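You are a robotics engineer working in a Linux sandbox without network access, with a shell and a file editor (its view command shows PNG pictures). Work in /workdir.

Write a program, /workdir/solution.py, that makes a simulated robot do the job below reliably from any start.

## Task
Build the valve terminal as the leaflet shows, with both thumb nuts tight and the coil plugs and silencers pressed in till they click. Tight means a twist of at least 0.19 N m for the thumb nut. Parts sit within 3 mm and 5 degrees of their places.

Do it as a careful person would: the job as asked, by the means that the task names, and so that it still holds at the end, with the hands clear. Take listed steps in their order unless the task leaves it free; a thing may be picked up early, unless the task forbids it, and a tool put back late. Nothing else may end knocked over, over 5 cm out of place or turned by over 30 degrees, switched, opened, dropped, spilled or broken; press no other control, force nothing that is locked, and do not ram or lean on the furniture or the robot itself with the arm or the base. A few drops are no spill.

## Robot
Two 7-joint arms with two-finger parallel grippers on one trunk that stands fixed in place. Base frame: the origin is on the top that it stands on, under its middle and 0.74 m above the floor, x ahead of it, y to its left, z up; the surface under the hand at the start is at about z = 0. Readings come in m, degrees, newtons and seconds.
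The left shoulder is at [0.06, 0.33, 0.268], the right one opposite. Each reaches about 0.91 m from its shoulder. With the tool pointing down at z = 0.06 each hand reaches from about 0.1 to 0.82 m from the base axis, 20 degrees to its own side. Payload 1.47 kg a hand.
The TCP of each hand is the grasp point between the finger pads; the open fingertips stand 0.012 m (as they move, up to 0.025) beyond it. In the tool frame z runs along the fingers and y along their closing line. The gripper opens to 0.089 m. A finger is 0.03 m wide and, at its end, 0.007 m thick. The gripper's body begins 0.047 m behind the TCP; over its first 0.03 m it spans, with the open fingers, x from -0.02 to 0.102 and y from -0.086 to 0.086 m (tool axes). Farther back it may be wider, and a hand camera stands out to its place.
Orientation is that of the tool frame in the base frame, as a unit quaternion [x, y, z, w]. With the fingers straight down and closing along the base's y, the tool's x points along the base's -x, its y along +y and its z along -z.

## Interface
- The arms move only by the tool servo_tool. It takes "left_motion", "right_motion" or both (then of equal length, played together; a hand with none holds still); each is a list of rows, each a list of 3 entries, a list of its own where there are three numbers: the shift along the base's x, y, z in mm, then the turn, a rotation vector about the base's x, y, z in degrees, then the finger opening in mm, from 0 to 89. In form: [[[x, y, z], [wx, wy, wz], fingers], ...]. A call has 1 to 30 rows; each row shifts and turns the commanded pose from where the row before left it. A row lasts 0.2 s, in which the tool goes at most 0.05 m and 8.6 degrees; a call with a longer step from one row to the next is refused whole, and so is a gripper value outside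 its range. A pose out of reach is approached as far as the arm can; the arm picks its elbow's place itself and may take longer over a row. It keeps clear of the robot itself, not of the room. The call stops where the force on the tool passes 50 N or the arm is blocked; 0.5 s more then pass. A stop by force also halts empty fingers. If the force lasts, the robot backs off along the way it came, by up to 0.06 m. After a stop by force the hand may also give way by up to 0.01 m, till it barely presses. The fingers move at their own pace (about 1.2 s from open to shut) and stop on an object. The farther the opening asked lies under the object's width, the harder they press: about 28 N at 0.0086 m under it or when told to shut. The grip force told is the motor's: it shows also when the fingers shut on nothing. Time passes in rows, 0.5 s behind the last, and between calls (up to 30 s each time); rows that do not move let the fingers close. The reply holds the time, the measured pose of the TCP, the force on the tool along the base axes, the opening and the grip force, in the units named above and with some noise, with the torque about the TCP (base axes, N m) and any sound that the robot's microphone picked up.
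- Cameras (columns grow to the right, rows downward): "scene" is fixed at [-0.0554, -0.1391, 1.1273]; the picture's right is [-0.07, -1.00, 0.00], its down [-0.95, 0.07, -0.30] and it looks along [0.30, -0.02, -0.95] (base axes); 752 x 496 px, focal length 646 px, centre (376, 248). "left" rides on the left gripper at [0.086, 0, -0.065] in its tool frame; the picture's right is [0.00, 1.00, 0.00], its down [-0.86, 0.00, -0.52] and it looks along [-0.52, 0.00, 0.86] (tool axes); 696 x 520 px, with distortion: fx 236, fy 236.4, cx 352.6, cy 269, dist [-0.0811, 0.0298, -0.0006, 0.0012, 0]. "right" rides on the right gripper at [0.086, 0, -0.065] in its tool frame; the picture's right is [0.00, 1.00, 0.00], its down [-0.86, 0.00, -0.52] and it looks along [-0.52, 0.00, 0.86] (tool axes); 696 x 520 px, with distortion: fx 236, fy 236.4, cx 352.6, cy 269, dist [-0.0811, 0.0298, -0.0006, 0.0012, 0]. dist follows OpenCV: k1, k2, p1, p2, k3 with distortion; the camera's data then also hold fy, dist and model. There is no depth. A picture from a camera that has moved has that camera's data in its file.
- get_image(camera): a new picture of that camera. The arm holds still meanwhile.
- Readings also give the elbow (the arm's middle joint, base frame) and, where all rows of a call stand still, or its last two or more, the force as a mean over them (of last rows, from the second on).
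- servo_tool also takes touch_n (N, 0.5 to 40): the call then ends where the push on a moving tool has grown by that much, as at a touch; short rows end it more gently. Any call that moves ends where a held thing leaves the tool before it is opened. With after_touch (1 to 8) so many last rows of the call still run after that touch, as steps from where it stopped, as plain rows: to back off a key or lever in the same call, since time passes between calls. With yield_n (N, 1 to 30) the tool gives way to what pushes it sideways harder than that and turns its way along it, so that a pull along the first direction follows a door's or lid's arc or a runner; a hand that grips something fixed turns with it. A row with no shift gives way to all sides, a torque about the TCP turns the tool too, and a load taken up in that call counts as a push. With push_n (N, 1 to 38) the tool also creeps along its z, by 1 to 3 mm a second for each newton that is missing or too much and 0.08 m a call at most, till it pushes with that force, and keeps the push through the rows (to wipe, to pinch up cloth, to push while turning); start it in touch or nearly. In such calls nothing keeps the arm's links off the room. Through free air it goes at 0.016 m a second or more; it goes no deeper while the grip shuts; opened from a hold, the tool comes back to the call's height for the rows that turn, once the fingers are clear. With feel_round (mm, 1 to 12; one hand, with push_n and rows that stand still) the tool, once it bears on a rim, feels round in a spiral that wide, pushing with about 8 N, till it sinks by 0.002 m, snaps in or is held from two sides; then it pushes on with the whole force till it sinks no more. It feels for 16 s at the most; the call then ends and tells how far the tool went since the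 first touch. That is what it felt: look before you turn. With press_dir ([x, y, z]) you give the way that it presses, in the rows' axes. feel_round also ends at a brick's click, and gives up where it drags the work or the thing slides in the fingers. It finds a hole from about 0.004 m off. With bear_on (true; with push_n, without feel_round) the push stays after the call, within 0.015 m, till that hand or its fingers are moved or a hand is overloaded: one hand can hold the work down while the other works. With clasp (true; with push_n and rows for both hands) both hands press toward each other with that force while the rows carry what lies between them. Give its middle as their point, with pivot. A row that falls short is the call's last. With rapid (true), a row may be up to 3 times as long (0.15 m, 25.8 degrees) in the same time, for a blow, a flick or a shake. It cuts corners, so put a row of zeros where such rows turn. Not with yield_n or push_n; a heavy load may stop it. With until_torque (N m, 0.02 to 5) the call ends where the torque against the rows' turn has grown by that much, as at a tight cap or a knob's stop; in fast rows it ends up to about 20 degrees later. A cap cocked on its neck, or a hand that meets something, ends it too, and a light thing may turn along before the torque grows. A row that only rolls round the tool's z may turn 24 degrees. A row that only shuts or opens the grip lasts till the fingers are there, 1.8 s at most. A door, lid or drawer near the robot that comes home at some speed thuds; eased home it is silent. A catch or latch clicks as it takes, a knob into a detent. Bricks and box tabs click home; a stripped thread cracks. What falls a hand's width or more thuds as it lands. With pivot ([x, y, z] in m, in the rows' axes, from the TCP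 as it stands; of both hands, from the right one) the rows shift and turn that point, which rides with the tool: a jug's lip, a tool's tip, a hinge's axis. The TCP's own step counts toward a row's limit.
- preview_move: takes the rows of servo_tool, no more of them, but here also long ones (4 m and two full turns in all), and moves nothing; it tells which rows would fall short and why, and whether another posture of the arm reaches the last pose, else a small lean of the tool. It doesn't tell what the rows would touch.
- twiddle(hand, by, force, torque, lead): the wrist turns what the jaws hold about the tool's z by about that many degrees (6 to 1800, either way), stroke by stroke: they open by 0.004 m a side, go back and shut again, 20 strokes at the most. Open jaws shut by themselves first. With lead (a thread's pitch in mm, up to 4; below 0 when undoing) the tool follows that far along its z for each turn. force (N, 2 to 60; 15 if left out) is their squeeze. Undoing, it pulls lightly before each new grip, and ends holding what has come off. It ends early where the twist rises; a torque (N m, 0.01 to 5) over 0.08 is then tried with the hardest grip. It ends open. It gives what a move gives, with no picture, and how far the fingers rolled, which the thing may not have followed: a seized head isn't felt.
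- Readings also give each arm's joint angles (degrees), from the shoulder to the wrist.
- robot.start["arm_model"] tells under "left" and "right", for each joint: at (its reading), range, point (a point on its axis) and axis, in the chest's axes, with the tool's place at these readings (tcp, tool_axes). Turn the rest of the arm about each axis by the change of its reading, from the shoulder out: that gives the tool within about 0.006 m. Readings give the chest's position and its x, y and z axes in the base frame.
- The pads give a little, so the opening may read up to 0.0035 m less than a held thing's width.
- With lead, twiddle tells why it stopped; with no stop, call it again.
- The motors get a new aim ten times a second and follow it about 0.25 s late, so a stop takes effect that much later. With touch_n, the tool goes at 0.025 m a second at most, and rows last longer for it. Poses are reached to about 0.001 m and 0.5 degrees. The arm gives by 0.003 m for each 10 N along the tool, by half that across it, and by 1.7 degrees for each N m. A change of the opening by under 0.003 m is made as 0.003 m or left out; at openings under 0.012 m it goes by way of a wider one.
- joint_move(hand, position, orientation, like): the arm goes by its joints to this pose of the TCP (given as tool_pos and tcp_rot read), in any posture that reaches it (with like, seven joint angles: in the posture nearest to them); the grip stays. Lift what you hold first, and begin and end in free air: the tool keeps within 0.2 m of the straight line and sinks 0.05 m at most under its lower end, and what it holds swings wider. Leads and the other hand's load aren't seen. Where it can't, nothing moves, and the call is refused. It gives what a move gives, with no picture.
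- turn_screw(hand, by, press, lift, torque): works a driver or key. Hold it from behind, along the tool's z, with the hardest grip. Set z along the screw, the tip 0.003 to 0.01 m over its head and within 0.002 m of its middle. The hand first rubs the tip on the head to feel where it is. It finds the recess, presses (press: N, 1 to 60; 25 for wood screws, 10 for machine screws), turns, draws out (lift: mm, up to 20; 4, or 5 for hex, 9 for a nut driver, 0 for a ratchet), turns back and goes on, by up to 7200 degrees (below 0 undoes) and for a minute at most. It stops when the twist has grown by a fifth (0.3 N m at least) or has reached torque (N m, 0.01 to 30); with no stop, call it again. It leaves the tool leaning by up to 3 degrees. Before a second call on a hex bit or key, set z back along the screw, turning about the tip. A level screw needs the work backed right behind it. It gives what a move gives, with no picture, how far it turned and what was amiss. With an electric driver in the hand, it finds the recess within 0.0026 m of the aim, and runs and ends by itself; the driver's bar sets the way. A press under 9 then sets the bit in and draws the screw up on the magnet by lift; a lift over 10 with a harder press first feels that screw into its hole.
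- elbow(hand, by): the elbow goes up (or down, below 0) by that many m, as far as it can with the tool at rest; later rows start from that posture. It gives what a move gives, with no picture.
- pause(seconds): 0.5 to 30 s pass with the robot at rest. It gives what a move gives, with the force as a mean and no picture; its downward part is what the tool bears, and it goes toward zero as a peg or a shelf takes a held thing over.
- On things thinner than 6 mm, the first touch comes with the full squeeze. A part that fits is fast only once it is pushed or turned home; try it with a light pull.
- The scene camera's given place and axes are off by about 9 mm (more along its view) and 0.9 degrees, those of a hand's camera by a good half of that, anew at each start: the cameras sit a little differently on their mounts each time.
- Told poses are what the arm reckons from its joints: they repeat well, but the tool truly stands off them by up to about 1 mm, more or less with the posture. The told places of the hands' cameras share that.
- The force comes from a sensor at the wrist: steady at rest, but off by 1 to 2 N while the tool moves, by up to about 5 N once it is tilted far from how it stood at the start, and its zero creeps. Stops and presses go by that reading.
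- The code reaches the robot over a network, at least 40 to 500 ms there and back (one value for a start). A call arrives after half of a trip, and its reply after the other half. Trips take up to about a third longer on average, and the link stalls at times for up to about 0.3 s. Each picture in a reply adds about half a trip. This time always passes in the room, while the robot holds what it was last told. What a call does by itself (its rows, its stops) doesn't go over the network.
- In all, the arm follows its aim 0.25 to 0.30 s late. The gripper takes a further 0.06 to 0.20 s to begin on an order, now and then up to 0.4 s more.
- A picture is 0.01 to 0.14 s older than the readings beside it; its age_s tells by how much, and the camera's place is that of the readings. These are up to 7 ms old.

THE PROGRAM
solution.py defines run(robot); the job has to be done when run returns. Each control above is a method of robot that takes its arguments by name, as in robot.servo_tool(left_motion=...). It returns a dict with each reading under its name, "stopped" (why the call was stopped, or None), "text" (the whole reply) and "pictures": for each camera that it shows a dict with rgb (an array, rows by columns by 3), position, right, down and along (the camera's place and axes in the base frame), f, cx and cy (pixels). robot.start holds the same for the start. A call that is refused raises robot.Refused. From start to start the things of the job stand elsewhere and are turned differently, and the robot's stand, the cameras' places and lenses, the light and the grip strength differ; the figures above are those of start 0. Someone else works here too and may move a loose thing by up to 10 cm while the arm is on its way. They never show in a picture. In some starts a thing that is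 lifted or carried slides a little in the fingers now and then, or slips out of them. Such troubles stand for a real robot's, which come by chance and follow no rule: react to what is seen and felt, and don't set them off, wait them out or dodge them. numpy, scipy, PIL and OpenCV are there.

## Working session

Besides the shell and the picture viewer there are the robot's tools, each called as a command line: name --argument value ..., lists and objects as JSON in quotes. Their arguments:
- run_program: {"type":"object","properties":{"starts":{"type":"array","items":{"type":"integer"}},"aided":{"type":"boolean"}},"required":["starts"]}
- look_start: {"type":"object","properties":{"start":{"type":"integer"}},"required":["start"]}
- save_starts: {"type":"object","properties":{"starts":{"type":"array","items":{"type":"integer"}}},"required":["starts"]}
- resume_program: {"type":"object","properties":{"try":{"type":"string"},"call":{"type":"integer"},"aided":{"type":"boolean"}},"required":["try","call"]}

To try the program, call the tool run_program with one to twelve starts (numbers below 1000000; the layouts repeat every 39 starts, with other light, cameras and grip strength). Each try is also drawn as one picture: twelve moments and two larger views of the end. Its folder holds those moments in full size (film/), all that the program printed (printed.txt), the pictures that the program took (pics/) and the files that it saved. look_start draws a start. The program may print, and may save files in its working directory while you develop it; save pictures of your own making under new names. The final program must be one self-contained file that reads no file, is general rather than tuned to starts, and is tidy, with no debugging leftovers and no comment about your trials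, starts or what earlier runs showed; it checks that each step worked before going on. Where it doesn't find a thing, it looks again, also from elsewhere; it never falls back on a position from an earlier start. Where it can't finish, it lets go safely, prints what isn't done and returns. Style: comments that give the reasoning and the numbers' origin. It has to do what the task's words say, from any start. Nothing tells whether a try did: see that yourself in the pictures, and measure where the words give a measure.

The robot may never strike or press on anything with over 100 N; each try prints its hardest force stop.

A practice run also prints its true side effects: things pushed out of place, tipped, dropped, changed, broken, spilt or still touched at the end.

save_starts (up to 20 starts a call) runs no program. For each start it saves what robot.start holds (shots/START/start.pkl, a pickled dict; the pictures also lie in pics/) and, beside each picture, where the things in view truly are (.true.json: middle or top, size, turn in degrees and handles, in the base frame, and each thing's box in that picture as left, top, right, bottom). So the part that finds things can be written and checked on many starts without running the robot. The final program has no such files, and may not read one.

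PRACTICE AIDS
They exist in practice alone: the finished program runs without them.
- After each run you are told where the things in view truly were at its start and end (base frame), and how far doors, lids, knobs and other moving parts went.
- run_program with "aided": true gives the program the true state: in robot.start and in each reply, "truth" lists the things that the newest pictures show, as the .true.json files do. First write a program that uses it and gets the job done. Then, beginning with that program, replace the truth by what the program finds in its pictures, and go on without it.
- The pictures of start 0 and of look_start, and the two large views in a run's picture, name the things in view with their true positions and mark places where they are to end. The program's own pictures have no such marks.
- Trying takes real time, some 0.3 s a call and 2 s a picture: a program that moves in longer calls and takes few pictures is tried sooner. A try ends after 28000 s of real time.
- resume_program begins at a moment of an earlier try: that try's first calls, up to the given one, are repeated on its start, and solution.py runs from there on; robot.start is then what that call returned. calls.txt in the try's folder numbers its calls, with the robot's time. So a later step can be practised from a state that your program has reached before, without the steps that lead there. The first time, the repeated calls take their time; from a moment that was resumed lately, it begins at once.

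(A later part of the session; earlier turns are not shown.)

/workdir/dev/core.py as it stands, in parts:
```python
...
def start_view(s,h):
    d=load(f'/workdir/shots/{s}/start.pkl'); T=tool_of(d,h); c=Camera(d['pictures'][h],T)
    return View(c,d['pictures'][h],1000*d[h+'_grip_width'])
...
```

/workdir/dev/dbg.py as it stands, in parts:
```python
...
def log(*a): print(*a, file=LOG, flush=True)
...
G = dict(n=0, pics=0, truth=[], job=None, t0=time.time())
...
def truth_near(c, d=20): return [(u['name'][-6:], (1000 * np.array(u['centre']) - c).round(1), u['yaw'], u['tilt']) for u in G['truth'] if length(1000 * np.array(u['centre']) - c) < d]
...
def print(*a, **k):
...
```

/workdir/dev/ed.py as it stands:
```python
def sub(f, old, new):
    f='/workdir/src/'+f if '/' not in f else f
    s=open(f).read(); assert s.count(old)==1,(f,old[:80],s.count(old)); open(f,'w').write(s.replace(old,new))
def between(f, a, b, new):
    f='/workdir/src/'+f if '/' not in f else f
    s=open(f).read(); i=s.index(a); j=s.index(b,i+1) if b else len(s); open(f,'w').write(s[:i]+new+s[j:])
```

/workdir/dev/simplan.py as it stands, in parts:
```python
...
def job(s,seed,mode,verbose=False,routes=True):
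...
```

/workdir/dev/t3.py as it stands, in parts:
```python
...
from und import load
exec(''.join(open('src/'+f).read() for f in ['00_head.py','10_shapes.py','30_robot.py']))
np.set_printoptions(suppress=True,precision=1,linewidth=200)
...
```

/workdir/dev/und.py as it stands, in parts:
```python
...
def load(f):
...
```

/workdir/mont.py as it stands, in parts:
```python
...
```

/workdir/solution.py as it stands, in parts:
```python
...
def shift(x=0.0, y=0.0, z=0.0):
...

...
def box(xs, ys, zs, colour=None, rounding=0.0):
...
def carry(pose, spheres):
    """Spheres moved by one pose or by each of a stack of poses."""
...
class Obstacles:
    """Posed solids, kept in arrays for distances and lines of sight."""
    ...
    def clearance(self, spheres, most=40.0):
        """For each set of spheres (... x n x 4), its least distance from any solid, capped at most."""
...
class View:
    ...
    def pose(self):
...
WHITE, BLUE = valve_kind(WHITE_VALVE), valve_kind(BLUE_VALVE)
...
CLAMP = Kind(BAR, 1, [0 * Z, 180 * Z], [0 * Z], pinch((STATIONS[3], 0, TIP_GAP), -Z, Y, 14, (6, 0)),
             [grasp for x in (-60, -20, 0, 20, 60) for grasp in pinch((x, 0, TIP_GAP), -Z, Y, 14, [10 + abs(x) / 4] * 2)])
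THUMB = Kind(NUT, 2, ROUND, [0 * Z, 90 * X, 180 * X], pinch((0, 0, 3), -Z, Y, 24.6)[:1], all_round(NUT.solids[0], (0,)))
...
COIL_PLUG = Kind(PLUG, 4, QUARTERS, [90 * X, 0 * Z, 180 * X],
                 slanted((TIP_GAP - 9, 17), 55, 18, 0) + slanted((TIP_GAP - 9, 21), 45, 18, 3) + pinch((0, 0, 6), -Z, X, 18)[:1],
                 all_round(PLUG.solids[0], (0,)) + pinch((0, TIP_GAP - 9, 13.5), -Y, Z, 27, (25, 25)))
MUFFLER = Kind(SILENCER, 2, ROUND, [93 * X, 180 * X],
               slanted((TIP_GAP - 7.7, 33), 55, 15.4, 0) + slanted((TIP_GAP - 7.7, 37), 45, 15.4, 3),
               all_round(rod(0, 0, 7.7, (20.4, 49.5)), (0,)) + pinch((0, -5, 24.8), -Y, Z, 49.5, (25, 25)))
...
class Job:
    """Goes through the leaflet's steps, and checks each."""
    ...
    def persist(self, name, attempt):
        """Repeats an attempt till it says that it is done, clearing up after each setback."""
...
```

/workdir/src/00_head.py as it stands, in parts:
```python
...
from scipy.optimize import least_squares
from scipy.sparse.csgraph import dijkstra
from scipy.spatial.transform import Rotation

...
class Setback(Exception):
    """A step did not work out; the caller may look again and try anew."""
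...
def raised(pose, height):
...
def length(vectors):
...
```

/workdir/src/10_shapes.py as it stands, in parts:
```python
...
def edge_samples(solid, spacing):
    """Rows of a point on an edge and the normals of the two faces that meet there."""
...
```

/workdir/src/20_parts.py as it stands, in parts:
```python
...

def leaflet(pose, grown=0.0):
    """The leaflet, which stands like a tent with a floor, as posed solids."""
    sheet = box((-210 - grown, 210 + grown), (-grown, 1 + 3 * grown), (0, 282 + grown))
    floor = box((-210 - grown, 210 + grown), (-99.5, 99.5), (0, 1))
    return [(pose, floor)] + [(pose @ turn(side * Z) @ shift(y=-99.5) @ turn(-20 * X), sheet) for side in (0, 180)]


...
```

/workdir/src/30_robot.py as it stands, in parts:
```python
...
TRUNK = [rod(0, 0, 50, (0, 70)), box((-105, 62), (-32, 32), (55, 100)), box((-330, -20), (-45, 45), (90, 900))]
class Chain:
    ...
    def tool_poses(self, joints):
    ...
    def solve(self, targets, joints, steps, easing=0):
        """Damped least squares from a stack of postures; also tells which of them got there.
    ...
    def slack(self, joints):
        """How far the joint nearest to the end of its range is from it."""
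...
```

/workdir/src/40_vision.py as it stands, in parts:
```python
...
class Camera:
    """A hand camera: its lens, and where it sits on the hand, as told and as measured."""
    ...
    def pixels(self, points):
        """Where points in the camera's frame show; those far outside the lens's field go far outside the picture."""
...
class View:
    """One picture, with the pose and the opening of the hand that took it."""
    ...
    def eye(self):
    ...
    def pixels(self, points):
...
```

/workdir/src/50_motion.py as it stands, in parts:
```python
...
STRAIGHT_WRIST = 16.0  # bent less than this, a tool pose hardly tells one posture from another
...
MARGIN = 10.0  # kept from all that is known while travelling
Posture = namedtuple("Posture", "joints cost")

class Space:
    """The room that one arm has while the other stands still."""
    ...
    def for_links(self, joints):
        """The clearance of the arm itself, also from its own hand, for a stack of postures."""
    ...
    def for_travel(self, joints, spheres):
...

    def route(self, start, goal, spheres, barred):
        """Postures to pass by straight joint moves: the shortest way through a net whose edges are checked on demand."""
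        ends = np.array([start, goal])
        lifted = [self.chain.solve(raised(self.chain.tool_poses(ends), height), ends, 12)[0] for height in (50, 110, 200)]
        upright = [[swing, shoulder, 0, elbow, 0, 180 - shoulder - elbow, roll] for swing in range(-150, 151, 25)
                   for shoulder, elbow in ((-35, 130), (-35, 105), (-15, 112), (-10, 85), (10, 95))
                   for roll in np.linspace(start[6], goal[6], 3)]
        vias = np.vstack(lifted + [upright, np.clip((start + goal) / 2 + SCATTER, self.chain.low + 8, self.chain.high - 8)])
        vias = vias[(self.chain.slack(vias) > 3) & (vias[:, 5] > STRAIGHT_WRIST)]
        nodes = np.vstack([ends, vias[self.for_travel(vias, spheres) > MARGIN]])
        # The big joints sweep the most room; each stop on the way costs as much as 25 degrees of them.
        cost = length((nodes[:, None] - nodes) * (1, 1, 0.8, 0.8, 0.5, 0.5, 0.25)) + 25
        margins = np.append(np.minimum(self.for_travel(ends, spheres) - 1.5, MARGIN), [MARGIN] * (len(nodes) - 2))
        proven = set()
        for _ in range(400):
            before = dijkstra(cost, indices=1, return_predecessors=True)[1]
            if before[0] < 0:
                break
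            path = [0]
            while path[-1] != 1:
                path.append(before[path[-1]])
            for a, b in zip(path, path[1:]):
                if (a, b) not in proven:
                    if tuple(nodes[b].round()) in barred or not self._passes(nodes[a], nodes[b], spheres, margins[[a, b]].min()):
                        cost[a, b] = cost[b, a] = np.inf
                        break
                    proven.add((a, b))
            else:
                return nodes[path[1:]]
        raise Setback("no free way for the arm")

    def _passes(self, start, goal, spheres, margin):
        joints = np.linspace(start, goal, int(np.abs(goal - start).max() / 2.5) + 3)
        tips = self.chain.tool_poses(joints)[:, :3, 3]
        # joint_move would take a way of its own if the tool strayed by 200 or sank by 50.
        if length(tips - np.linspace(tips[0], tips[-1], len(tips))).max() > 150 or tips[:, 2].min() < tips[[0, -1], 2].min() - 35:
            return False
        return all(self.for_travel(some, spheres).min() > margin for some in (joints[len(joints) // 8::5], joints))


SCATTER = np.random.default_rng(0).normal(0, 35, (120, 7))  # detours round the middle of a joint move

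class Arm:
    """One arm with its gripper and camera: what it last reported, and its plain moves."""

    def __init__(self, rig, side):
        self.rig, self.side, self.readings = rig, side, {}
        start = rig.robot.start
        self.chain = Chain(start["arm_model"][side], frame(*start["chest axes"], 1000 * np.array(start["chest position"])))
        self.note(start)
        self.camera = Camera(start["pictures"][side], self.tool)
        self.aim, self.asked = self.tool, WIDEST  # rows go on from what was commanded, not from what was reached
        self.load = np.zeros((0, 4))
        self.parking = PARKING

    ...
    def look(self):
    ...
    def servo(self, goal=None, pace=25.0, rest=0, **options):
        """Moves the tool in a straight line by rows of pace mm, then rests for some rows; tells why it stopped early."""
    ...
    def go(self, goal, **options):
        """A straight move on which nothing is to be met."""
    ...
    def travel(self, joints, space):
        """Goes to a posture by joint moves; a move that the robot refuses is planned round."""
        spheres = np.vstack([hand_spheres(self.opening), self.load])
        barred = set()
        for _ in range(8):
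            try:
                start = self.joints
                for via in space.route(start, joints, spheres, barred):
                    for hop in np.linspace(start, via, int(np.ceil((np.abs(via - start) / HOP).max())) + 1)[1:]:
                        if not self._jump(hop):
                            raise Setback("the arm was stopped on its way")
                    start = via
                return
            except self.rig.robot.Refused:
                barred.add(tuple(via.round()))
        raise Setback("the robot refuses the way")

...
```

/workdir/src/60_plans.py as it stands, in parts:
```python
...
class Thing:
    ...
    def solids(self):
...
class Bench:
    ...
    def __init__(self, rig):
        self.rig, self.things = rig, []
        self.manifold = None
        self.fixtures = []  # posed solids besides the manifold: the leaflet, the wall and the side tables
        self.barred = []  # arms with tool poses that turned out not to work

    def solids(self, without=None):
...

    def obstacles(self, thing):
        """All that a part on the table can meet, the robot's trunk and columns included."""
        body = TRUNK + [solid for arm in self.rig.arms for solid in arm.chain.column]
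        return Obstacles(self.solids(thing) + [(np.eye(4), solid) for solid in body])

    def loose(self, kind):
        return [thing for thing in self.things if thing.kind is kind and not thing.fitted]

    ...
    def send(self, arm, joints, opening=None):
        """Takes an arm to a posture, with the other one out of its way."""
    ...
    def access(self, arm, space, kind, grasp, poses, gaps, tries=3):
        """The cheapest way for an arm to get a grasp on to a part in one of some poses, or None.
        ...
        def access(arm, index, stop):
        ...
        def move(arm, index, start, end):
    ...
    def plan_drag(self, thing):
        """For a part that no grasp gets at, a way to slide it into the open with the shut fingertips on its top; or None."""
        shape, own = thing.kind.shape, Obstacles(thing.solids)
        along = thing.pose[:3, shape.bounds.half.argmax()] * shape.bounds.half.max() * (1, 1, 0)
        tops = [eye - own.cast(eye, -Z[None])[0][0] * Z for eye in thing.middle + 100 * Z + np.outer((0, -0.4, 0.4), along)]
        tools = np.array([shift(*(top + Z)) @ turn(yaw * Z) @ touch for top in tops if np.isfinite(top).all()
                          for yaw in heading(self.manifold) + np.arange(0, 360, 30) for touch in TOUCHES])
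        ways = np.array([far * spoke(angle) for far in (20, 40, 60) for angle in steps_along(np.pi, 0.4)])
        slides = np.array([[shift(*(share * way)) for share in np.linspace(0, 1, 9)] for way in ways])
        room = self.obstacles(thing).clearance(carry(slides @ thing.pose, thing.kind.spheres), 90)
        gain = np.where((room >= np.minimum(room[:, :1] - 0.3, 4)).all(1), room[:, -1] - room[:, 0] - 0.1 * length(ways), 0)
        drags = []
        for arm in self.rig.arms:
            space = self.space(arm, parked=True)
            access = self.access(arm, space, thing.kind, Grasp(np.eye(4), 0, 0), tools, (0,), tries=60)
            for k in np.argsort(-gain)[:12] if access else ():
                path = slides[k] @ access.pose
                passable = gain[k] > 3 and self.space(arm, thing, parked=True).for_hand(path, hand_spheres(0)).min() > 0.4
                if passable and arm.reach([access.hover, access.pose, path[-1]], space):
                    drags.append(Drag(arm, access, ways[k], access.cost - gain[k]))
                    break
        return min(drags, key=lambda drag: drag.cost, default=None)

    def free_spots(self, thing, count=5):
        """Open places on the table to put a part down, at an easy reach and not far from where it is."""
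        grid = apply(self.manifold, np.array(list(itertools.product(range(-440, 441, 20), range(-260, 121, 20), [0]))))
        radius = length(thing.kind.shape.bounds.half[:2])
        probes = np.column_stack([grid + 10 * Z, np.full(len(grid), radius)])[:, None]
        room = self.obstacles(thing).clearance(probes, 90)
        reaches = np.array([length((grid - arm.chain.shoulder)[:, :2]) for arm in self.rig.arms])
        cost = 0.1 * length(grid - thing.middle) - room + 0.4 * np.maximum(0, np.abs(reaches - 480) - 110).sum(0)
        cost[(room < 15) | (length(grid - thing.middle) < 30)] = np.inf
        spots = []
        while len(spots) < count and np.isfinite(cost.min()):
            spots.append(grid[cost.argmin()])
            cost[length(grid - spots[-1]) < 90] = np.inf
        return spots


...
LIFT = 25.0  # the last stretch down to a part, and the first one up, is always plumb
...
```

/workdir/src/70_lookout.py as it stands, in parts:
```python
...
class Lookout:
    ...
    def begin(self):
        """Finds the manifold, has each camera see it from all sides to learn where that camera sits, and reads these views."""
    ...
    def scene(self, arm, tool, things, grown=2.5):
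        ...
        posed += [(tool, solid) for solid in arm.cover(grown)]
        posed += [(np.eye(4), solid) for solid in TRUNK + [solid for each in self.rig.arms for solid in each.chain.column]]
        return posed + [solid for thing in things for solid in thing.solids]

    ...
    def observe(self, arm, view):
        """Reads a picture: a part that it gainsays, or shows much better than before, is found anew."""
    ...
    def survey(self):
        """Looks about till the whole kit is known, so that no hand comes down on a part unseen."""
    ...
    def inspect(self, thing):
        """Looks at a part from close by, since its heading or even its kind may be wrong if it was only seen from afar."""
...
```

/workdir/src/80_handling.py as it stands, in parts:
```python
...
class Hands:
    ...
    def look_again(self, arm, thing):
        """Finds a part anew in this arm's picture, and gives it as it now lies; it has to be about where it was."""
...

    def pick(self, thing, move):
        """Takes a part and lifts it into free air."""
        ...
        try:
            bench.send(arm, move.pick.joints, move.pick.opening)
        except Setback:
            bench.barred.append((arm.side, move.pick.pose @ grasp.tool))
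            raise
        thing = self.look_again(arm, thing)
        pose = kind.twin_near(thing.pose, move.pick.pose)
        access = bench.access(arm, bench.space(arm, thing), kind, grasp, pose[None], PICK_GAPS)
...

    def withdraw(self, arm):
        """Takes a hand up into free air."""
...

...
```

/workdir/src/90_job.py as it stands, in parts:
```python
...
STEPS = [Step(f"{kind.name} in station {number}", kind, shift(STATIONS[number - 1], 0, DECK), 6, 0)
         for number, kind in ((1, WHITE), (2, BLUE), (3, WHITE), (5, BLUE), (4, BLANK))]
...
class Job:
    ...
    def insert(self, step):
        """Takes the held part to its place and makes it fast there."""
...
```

```bash
cd /workdir && cat > dev/t33.py <<'E'
import simplan
from simplan import *
_r=Space.route
def route(self,q0,q1,sph,barred):
    try: return _r(self,q0,q1,sph,barred)
    except Setback:
        E=np.array([q0,q1]); T=self.chain.tool_poses(E); print('  noroute',E.round().tolist(),'travel',self.for_travel(E,sph),'links',self.for_links(E),'tool',T[:,:3,3].round().tolist(),T[:,:3,2].round(1).tolist()); raise
Space.route=route
simplan.STEPS=STEPS[8:]
for s in (17,15): job(s,s,None)
E
export OMP_NUM_THREADS=1 OPENBLAS_NUM_THREADS=1; python dev/t33.py; python -c "
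import pickle;d=pickle.load(open('/workdir/shots/1/start.pkl','rb'));print(d['arm_model']['right']['range'])"
```

```text
  noroute [[-80.0, -25.0, 0.0, 112.0, 0.0, 93.0, 0.0], [61.0, -27.0, 79.0, 162.0, -1.0, 80.0, 149.0]] travel [40.   17.24] links [40. 40.] tool [[119.0, -663.0, 404.0], [63.0, -217.0, 102.0]] [[-0.0, -0.0, -1.0], [0.8, -0.4, -0.5]]
17 17 coil plug in station 3 rest 0 [  84. -226.    9.] [ 295. -217.    9.] True ['noroute', 'r> 19+31+6', 'r 3+4+2'] 5.3s
  noroute [[61.0, -27.0, 79.0, 162.0, -1.0, 80.0, 149.0], [-23.0, 36.0, 33.0, 110.0, 28.0, 80.0, -139.0]] travel [14.99 15.  ] links [40. 40.] tool [[63.0, -217.0, 102.0], [435.0, -124.0, 102.0]] [[0.8, -0.4, -0.5], [-0.6, 0.6, -0.5]]
17 17 coil plug in station 5 rest 0 [  84. -226.    9.] [ 295. -217.    9.] True ['noroute', 'drag l [-33.  50.   0.] lean 45 c16', 'l 0+35+1'] 9.2s
  noroute [[-43.0, 109.0, -83.0, 171.0, 51.0, 102.0, 77.0], [-46.0, -0.0, 28.0, 144.0, 58.0, 56.0, 45.0]] travel [15.36 12.7 ] links [40. 40.] tool [[-41.0, 231.0, 105.0], [448.0, 310.0, 117.0]] [[0.4, -0.6, -0.7], [0.2, -0.7, -0.7]]
  noroute [[-23.0, 27.0, 102.0, 160.0, 5.0, 76.0, -145.0], [-140.0, 36.0, -70.0, 134.0, 0.0, 81.0, 139.0]] travel [15.41 15.36] links [40. 40.] tool [[-26.0, 210.0, 103.0], [-100.0, 131.0, 103.0]] [[-0.5, 0.7, -0.5], [0.8, 0.0, -0.5]]
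  noroute [[23.0, -25.0, 0.0, 112.0, 0.0, 93.0, 0.0], [15.0, 54.0, 81.0, 133.0, -76.0, 35.0, -160.0]] travel [33.28 17.1 ] links [33.28 40.  ] tool [[371.0, -199.0, 404.0], [-28.0, 173.0, 107.0]] [[-0.0, -0.0, -1.0], [-0.3, 0.4, -0.9]]
  noroute [[23.0, -25.0, 0.0, 112.0, 0.0, 93.0, 0.0], [21.0, 54.0, 80.0, 129.0, -78.0, 36.0, 24.0]] travel [33.28 13.55] links [33.28 17.94] tool [[371.0, -199.0, 404.0], [-56.0, 185.0, 107.0]] [[-0.0, -0.0, -1.0], [-0.3, 0.4, -0.9]]
  noroute [[-80.0, -25.0, 0.0, 112.0, 0.0, 93.0, 0.0], [71.0, 17.0, 2.0, 125.0, -77.0, 39.0, 32.0]] travel [40.   28.41] links [40. 40.] tool [[119.0, 663.0, 404.0], [306.0, -160.0, 111.0]] [[0.0, -0.0, -1.0], [0.7, -0.2, -0.7]]
15 15 left silencer rest 0 [ 348. -171.    8.] [246. 266.   8.] False ['noroute', 'noroute', 'noroute', 'noroute', 'noroute-drag'] 38.5s
  noroute [[-23.0, 27.0, 102.0, 160.0, 5.0, 76.0, -145.0], [-140.0, 36.0, -70.0, 134.0, 0.0, 81.0, 139.0]] travel [15.41 15.36] links [40. 40.] tool [[-26.0, 210.0, 103.0], [-100.0, 131.0, 103.0]] [[-0.5, 0.7, -0.5], [0.8, 0.0, -0.5]]
  noroute [[-43.0, 109.0, -83.0, 171.0, 51.0, 102.0, 77.0], [110.0, -36.0, -30.0, 173.0, -82.0, 58.0, -52.0]] travel [15.36 12.7 ] links [40.   31.44] tool [[-41.0, 231.0, 105.0], [214.0, 73.0, 117.0]] [[0.4, -0.6, -0.7], [0.7, -0.2, -0.7]]
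  noroute [[23.0, -25.0, 0.0, 112.0, 0.0, 93.0, 0.0], [21.0, 54.0, 80.0, 129.0, -78.0, 36.0, 24.0]] travel [33.28 13.55] links [33.28 17.94] tool [[371.0, -199.0, 404.0], [-56.0, 185.0, 107.0]] [[-0.0, -0.0, -1.0], [-0.3, 0.4, -0.9]]
  noroute [[23.0, -25.0, 0.0, 112.0, 0.0, 93.0, 0.0], [15.0, 54.0, 81.0, 133.0, -76.0, 35.0, -160.0]] travel [33.28 17.1 ] links [33.28 40.  ] tool [[371.0, -199.0, 404.0], [-28.0, 173.0, 107.0]] [[-0.0, -0.0, -1.0], [-0.3, 0.4, -0.9]]
  noroute [[-80.0, -25.0, 0.0, 112.0, 0.0, 93.0, 0.0], [156.0, -20.0, 7.0, 163.0, -21.0, 78.0, 69.0]] travel [40.   28.41] links [40. 40.] tool [[119.0, 663.0, 404.0], [-35.0, 209.0, 111.0]] [[0.0, -0.0, -1.0], [0.7, -0.2, -0.7]]
15 15 right silencer rest 0 [-29. 214.   8.] [ 237. -273.    8.] False ['noroute', 'noroute', 'noroute', 'noroute', 'noroute-drag'] 34.1s
[[-175.0, 175.0], [-116.0, 118.0], [-175.0, 175.0], [-3.0, 181.0], [-175.0, 175.0], [-95.0, 178.0], [-175.0, 175.0]]
```

```bash
cd /workdir && python - <<'E'
import cv2,json,glob
ims=[cv2.imread(f'shots/15/pics/000_{c}.png') for c in ('scene','left')]
for g in sorted(glob.glob('shots/15/pics/*.true.json')):
    print(g,[(t['centre'],t['yaw'],t['box']) for t in json.load(open(g))['things'] if t['name']=='silencer'])
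import numpy as np
cv2.imwrite('v/out.png',np.hstack([ims[0],cv2.resize(ims[1],(664,496))]))
E
```

```text
Traceback (most recent call last):
  File "<stdin>", line 4, in <module>
KeyError: 'box'
```

View /workdir/v/out.png

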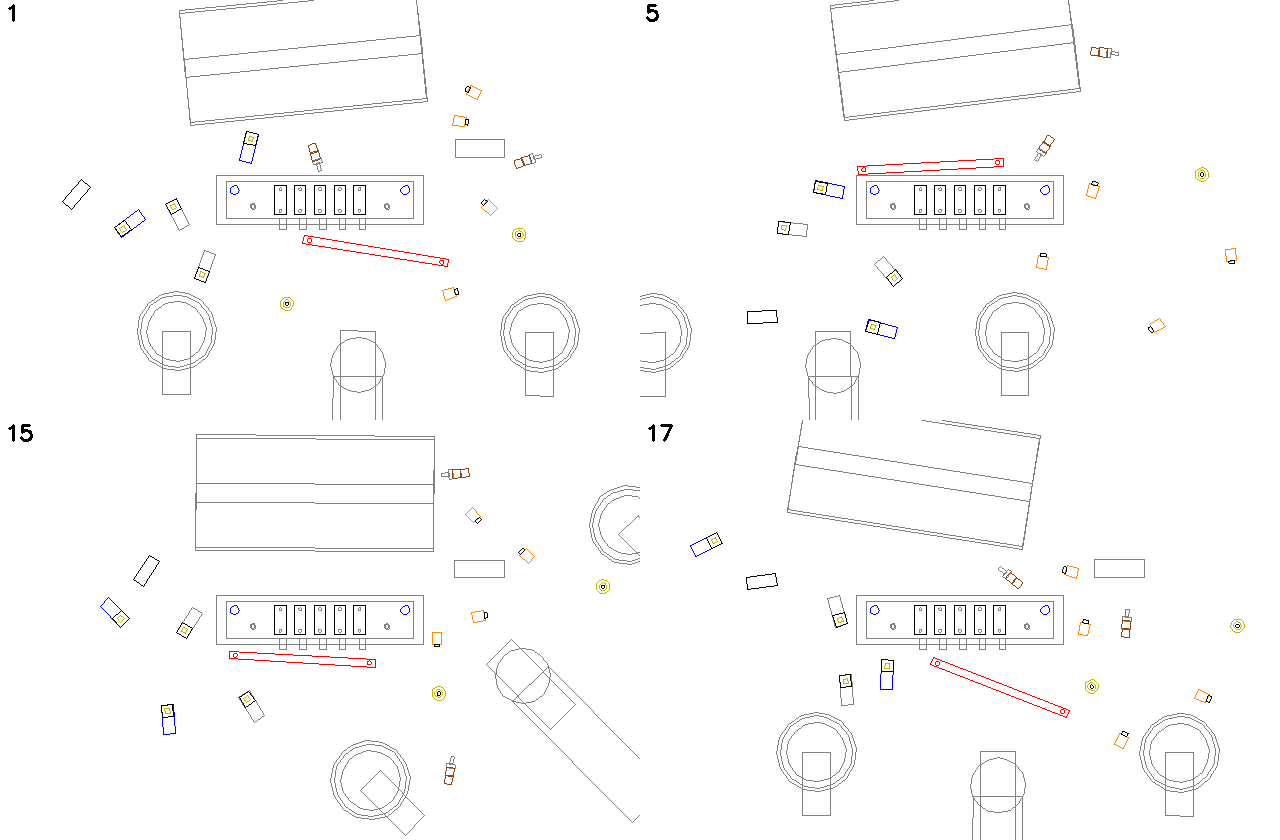

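```bash
cd /workdir && python - <<'E'
import cv2,json,glob
ims=[cv2.imread(f'shots/15/pics/000_{c}.png') for c in ('scene','left')]
for g in sorted(glob.glob('shots/15/pics/*.true.json')):
    print(g,[(t['centre'],t['yaw'],t.get('box')) for t in json.load(open(g))['things'] if t['name']=='silencer'])
import numpy as np
cv2.imwrite('v/out.png',np.hstack([ims[0],cv2.resize(ims[1],(664,496))]))
E
```

```text
shots/15/pics/000_left.true.json [([-0.029, 0.214, 0.008], 91.0, None), ([0.348, -0.171, 0.008], -55.0, None)]
shots/15/pics/000_right.true.json [([-0.029, 0.214, 0.008], 91.0, None), ([0.348, -0.171, 0.008], -55.0, [263, 189, 286, 209])]
shots/15/pics/000_scene.true.json [([-0.029, 0.214, 0.008], 91.0, [309, 372, 320, 399]), ([0.348, -0.171, 0.008], -55.0, [491, 229, 510, 242])]
```

View /workdir/v/out.png

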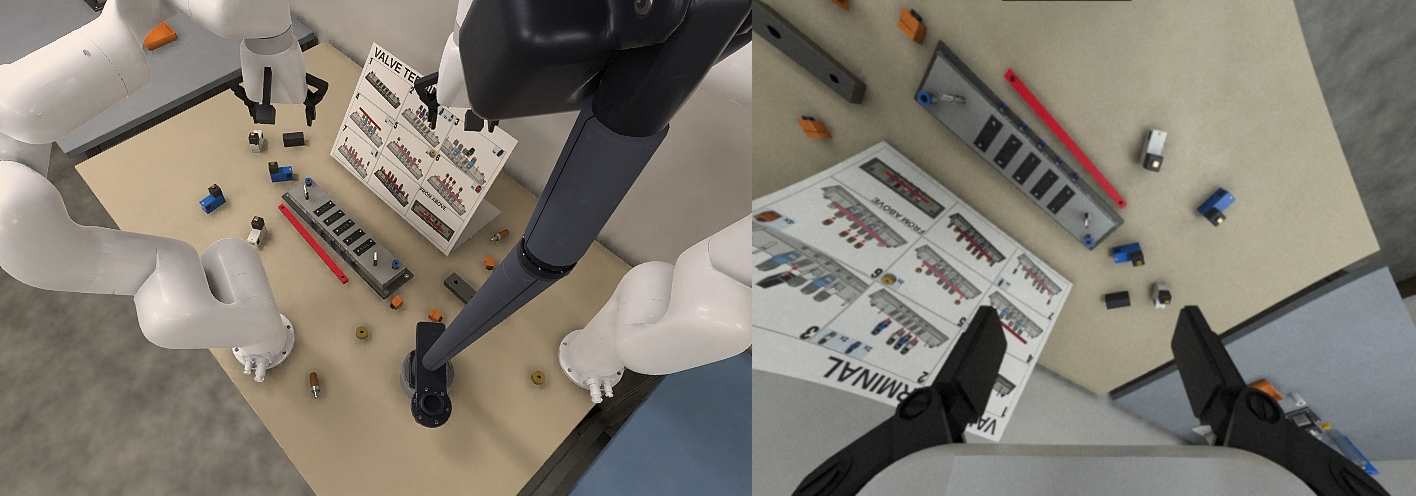

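```bash
cd /workdir && python - <<'E'
import sys; sys.path.insert(0,'dev')
from core import *
ims=[]
for s in (15,1,17,0):
    d=load(f'shots/{s}/start.pkl'); P=d['pictures']['scene']; print(s,np.round(P['position'],3))
    c=Camera(P,np.eye(4)); v=View(c,P,0); im=np.ascontiguousarray(np.asarray(P['rgb'],np.uint8)[:,:,::-1])
    for sol in TRUNK:
        pts=np.array([r[:3] for r in edge_samples(sol,12)])
        for u in v.pixels(pts):
            if np.abs(u).max()<2000: cv2.circle(im,tuple(u.round().astype(int)),1,(0,255,0),-1)
    ims.append(im)
cv2.imwrite('v/out.png',np.vstack([np.hstack(ims[:2]),np.hstack(ims[2:])]))
E
```

```text
15 [-0.31  0.08  0.93]
1 [-0.01 -0.04  1.08]
17 [-0.1  -0.12  1.13]
0 [-0.06 -0.14  1.13]
```

View /workdir/v/out.png

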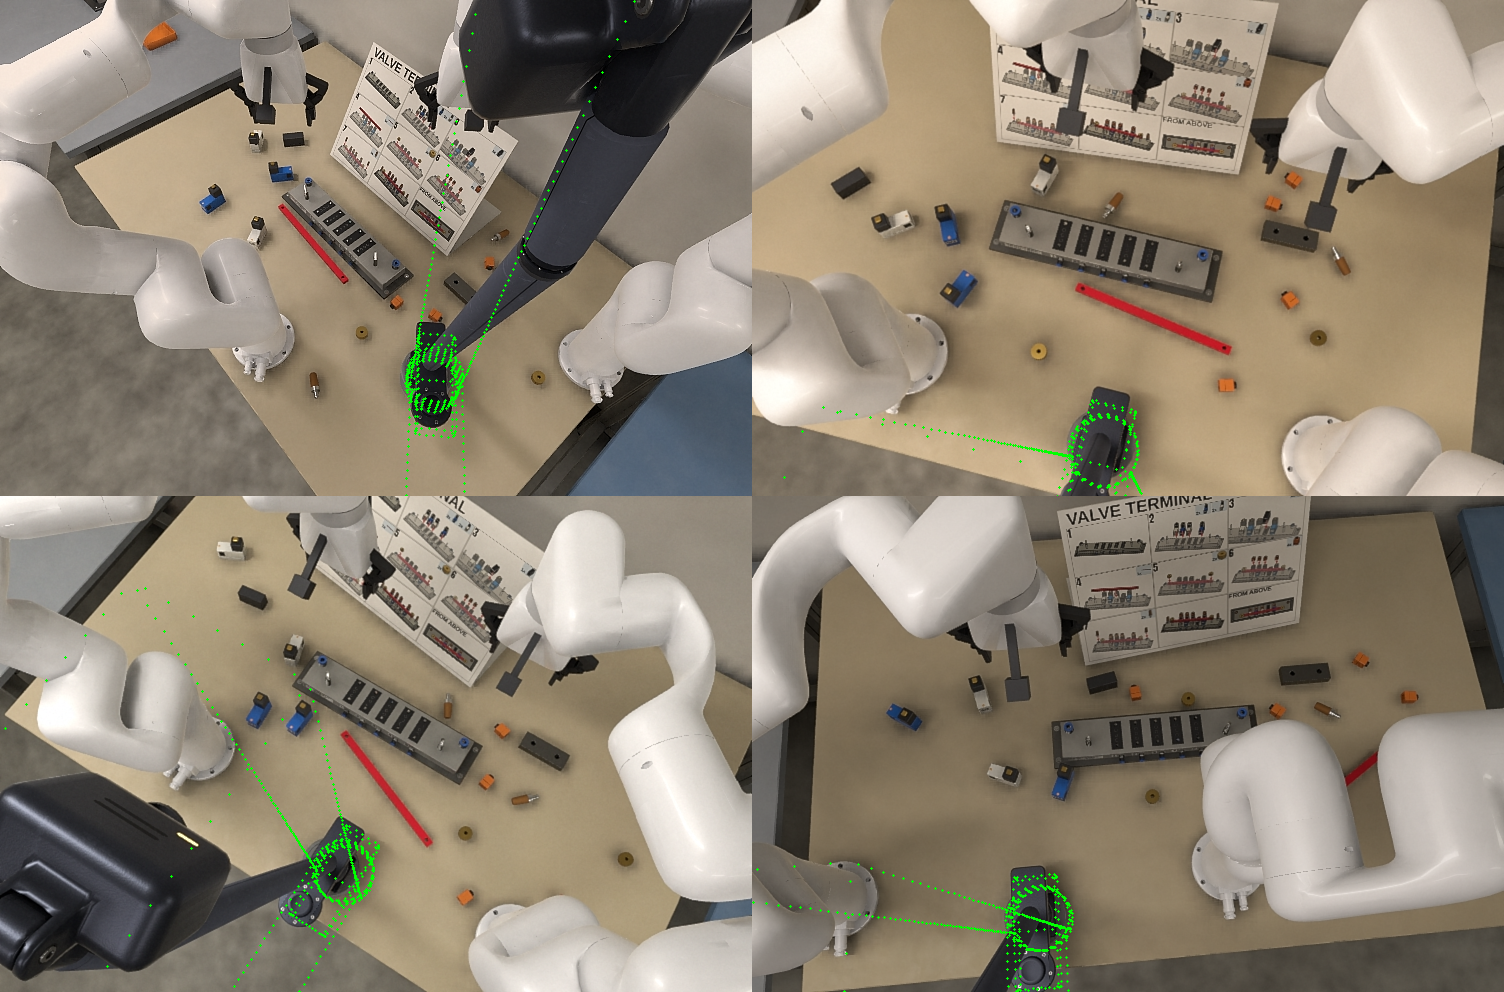

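```bash
cd /workdir && cp src/50_motion.py /tmp/50_old.py && python - <<'E'
import sys; sys.path.insert(0,'dev')
from ed import *
between('50_motion.py','    def route(self','class Arm:','''    def route(self, start, goal, spheres, barred):
        """Postures to pass by straight joint moves: a tree of such moves grows from either end till the two meet."""
        ends = np.array([start, goal])
        tight = self.for_travel(ends, spheres) - 1.5

        def advance(here, there):
            """The posture to which a straight move gets: there itself, or one well short of what is in the way."""
            line = np.linspace(here, there, int(np.abs(there - here).max() / 2.5) + 2)
            margins = (tight + 0.1 * length(line[:, None] - ends)).min(1).clip(None, MARGIN)  # an end may be nearer to something
            free = (self.for_travel(line, spheres) > margins) & (length(line[:, None] - barred) > 12).all(1)
            return there if free.all() else line[max(free.argmin() - 4, 0)]

        # Each node is the way to it from its tree's root.
        trees, path = ([[start]], [[goal]]), None
        for count, target in enumerate(itertools.chain([goal], self._detours(ends, spheres))):
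            ways = []
            for tree in trees[::-1] if count % 2 else trees:
                way = min(tree, key=lambda way: length((way[-1] - target) * SWEEP))
                path, target = target, advance(way[-1], target)
                ways.append(way + [target])
                tree.append(ways[-1])
            if path is target:
                path = ways[count % 2] + ways[1 - count % 2][-2::-1]
                break
        else:
            raise Setback("no free way for the arm")
        for _ in range(2):  # corners are cut from the start on, then from the goal back
            stops = [stop for a, b in zip(path, path[1:]) for stop in (a, (a + b) / 2)] + path[-1:]
            path = stops[:1]
            while len(stops) > 1:
                ahead = next((k for k in range(len(stops) - 1, 1, -1) if advance(stops[0], stops[k]) is stops[k]), 1)
                stops = stops[ahead:]
                path.insert(0, stops[0])
        return path[1:]

    def _detours(self, ends, spheres):
        """Free postures to head for: first the nearest lifted and upright ones, then ones scattered round these."""
        lifted = [self.chain.solve(raised(self.chain.tool_poses(ends), height), ends, 12)[0] for height in (50, 110, 200)]
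        upright = [[swing, shoulder, 0, elbow, 0, 180 - shoulder - elbow, roll] for swing in range(-175, 176, 25)
                   for shoulder, elbow in ((-45, 140), (-35, 130), (-35, 105), (-15, 112), (-10, 85), (10, 95))
                   for roll in np.linspace(*ends[:, 6], 3)]
        plain, chance = np.vstack(lifted + [upright]), np.random.default_rng(0)
        plain = plain[np.argsort(length((plain[:, None] - ends) * SWEEP).sum(1))]
        scattered = np.where(chance.random((900, 1)) < 0.5, chance.choice(ends, 900), chance.choice(plain, 900))
        for postures in plain[:60], scattered + chance.normal(0, 30, scattered.shape):
            postures = postures[(self.chain.slack(postures) > 3) & (postures[:, 5] > STRAIGHT_WRIST)]
            yield from postures[self.for_travel(postures, spheres) > MARGIN + 8]


''')
sub('50_motion.py','''Posture = namedtuple''','''SWEEP = np.array([1, 1, 0.8, 0.8, 0.5, 0.5, 0.25])  # how much room each joint sweeps, against the first
Posture = namedtuple''')
sub('50_motion.py','        barred = set()\n        for _ in range(8):','        barred = np.zeros((0, 7))\n        for _ in range(4):')
sub('50_motion.py','barred.add(tuple(via.round()))','barred = np.vstack([barred, (hop + self.joints) / 2])')
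sub('00_head.py','from scipy.sparse.csgraph import dijkstra\n','')
s=open('dev/simplan.py').read().replace('set())','np.zeros((0,7)))'); open('dev/simplan.py','w').write(s)
E
cat > dev/t34.py <<'E'
import simplan
from simplan import *
from scipy.sparse.csgraph import dijkstra
old={}; src=open('/tmp/50_old.py').read(); G=dict(globals()); exec(src,G); Space._passes=G['Space']._passes; oldroute=G['Space'].route
_r=Space.route; S=[]
def route(self,q0,q1,sph,barred):
    def L(p): p=np.vstack([q0,p]); return length(np.diff(p,axis=0)*SWEEP).sum(),len(p)-1
    t=time.time()
    try: a=L(oldroute(self,q0,q1,sph,set()))
    except Setback: a=(np.nan,0)
    t1=time.time()
    try: r=_r(self,q0,q1,sph,barred); assert np.allclose(r[-1],q1)
    except Setback:
        E=np.array([q0,q1]); print('  noroute',a,E.round().tolist(),'%.0fs'%(time.time()-t1)); raise
    S.append((*a,t1-t,*L(r),time.time()-t1))
    if np.isnan(a[0]) or L(r)[0]>1.3*a[0]: print('  ',np.round(S[-1],1))
    return r
Space.route=route
for s in eval(sys.argv[1]): job(s,s,None)
print(np.nanmean(S,0),len(S))
E
export OMP_NUM_THREADS=1 OPENBLAS_NUM_THREADS=1; (timeout 570 python dev/t34.py "[17,2,4,6,16]" > /tmp/a.txt 2>&1 & timeout 570 python dev/t34.py "[15,7,8]" > /tmp/b.txt 2>&1; wait); cat /tmp/a.txt /tmp/b.txt
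```

```text
   [132.2   3.    0.9 249.4   3.    2.9]
   [  nan   0.    1.3 375.1   3.    4.5]
   [124.4   2.    0.3 341.6   3.    3.1]
2 2 clamp bar rest 0 [228.  60.   5.] [ 10. -72.   5.] True ['drag l [-11.  17.   0.] lean 25 c12', 'r 6+28+12'] 10.5s
   [144.2   2.    0.2 189.3   3.    0.4]
4 4 right silencer rest 0 [239.  -1.   8.] [ 71. -61.   8.] True ['drag r [-33. -50.   0.] lean 25 c13', 'l> 12+2+6', 'l 3+18+8'] 13.9s
[107.15   1.78   0.32 108.25   1.92   0.35] 190
15 15 clamp bar rest 0 [304. 263.   5.] [-32. -71.   5.] True ['drag l [-33.  50.   0.] lean 45 c11', 'r 0+12+17'] 11.4s
   [133.6   3.    0.6 191.1   3.    3.2]
15 15 coil plug in station 2 rest 0 [157.  64.   9.] [213. -35.   9.] True ['r> 12+18+33', 'l> 3+7+16', 'l 0+16+11'] 32.4s
   [206.6   3.    1.1 329.8   3.    4.3]
   [  nan   0.    0.9 276.8   4.    6.3]
   [  nan   0.    2.3 195.1   3.    4.4]
15 15 right silencer rest 0 [ 348. -171.    8.] [246. 266.   8.] True ['drag l [-33. -50.   0.] lean 45 c12', 'r> 12+31+14', 'r 3+14+19'] 20.3s
   [155.7   2.    0.2 210.4   2.    1.4]
   [130.3   3.    0.5 199.8   3.    2.1]
[107.46   1.78   0.33 109.73   1.91   0.48] 114
```

```bash
cd /workdir && python - <<'E'
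import sys; sys.path.insert(0,'dev')
from ed import *
between('50_motion.py','        # Each node is the way','        for _ in range(2):  # corners','''        def grow(tree, target):
            """Adds a node, which is the way to it from the root, as near to the target as a move from the nearest one gets."""
            way = min(tree, key=lambda way: length((way[-1] - target) * SWEEP))
            tree.append(way + [advance(way[-1], target)])
            return tree[-1][-1]

        outward, homeward = [[start]], [[goal]]
        for target, (first, second) in zip(itertools.chain([goal], self._detours(ends, spheres)),
                                           itertools.cycle([(outward, homeward), (homeward, outward)])):
            reached = grow(first, target)
            if grow(second, reached) is reached:
                break
        else:
            raise Setback("no free way for the arm")
        path = outward[-1] + homeward[-1][-2::-1]
''')
between('60_plans.py','        room = self.obstacles(thing).clearance(carry(slides','        drags = []','''        # A part lies in the open when the fingers have 30 mm round it and the hand, 95 mm higher up, has 120.
        obstacles, spheres = self.obstacles(thing), carry(slides @ thing.pose, thing.kind.spheres)
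        room = obstacles.clearance(spheres, 30)
        openness = 2 * room + Obstacles(self.solids(thing) + self.body + [(self.manifold, SKYLINE)]).clearance(spheres + (0, 0, 95, 0), 120)
        gain = (room >= np.minimum(room[:, :1] - 0.3, 4)).all(1) * (openness[:, -1] - openness[:, 0] - 0.1 * length(ways))
''')
between('60_plans.py','    def obstacles(self','    def loose(self','')
sub('60_plans.py','''        obstacles, spheres = self.obstacles(thing), carry(slides @ thing.pose, thing.kind.spheres)
        room = obstacles.clearance(spheres, 30)
        openness = 2 * room + Obstacles(self.solids(thing) + self.body + [(self.manifold, SKYLINE)]).clearance(spheres + (0, 0, 95, 0), 120)
''','''        posed, spheres = self.solids(thing) + self.body, carry(slides @ thing.pose, thing.kind.spheres)
        room = Obstacles(posed).clearance(spheres, 30)
        openness = 2 * room + Obstacles(posed + [(self.manifold, SKYLINE)]).clearance(spheres + (0, 0, 95, 0), 120)
''')
sub('60_plans.py','self.obstacles(thing).clearance(probes, 90)','Obstacles(self.solids(thing) + self.body).clearance(probes, 90)')
sub('60_plans.py','''        self.barred = []''','''        self.body = [(np.eye(4), solid) for solid in TRUNK + [solid for arm in rig.arms for solid in arm.chain.column]]
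        self.barred = []''')
sub('60_plans.py','for far in (20, 40, 60)','for far in (20, 40, 70)')
sub('70_lookout.py','''        posed += [(np.eye(4), solid) for solid in TRUNK + [solid for each in self.rig.arms for solid in each.chain.column]]
        return posed + [''','''        return posed + self.bench.body + [''')
sub('20_parts.py','''

def leaflet(''','''SKYLINE = box((-83, 83), (-27, 27), (0, 109))  # the room on the manifold that the valves with their plugs come to take


def leaflet(''')
sub('80_handling.py','''    def withdraw(self''','''    def drag(self, thing, drag):
        """Slides a part over the table, pressing on it with the shut fingertips, whose pads grip better than the table does."""
        arm, was = drag.arm, thing.middle
        self.approach(arm, drag.access, drag.access.pose)
        thing = self.look_again(arm, thing)
        if length(thing.middle - was) > 4:
            raise Setback(f"the {thing.kind.name} lies otherwise than it seemed")
        tool = shift(*(thing.middle - was)) @ drag.access.pose
        arm.go(raised(tool, LIFT), touch_n=8)
        arm.go(raised(tool, 5), pace=5, touch_n=8)
        if arm.servo(raised(tool, -5), pace=1.5, touch_n=3):
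            arm.servo(shift(*drag.way) @ arm.aim, pace=4, push_n=5, press_dir=[0, 0, -1])
            thing.pose, thing.sharpness = shift(*drag.way) @ thing.pose, 0
        self.withdraw(arm)
        self.lookout.observe(arm, arm.look())

    def withdraw(self''')
sub('80_handling.py','''        try:
            bench.send(arm, move.pick.joints, move.pick.opening)
        except Setback:
            bench.barred.append((arm.side, move.pick.pose @ grasp.tool))
            raise
''','''        self.approach(arm, move.pick, move.pick.pose @ grasp.tool)
''')
sub('80_handling.py','''    def pick(self''','''    def approach(self, arm, access, tool):
        """Takes an empty hand over a pose of the tool, which is not tried again if the arm does not get there."""
        try:
            self.bench.send(arm, access.joints, access.opening)
        except Setback:
            self.bench.barred.append((arm.side, tool))
            raise

    def pick(self''')
E
cat > dev/x2.py <<'E'
def _xbuild(self):
    self.lookout.begin(); self.lookout.survey(); b = self.bench
    for kind in (CLAMP, MUFFLER, MUFFLER, COIL_PLUG, COIL_PLUG, THUMB, WHITE):
        def attempt():
            done = G.setdefault('done', [])
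            ts = [t for t in b.loose(kind) if all(k is not kind or length(t.middle - p) > 75 for k, p in done)]
            if not ts: return True
            t = min(ts, key=lambda t: Obstacles(b.solids(t) + b.body).clearance(carry(t.pose, kind.spheres), 200))
            if t.sharpness < 0.7 and not t.inspected:
                t.inspected = True; self.lookout.inspect(t); return False
            d = b.plan_drag(t)
            p = t.middle
            if d:
                log('DRAG', kind.name, p.round(), 'axis', t.pose[:3, kind.shape.bounds.half.argmax()], d.arm.side, 'way', d.way.round(), 'tool z', d.access.pose[:3, 2], 'x', d.access.pose[:3, 0], 'cost %.0f' % d.access.cost)
                self.hands.drag(t, d)
                log('   truth after', truth_near(p, 90))
            else: log('NODRAG', kind.name, p.round())
            done.append((kind, p)); return True
        try: self.persist('drag', attempt)
        except Setback as e: log('GAVE UP', e)
Job.build = _xbuild
E
python build.py dev/dbg.py dev/x2.py && python -m pyflakes solution.py 2>/dev/null | head; export OMP_NUM_THREADS=1 OPENBLAS_NUM_THREADS=1; timeout 500 python dev/simplan.py - "[3]" 0
```

```text
3 3 clamp bar rest 0 [239. 142.   5.] [-72. -62.   5.] True ['drag r [-22.  33.   0.] lean 0 c14', 'r 0+11+14'] 10.6s
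n 14 fail 0 moves Counter({1: 11, 2: 3}) flipped 0 noroute 0 time 2.6 max 10.6
```

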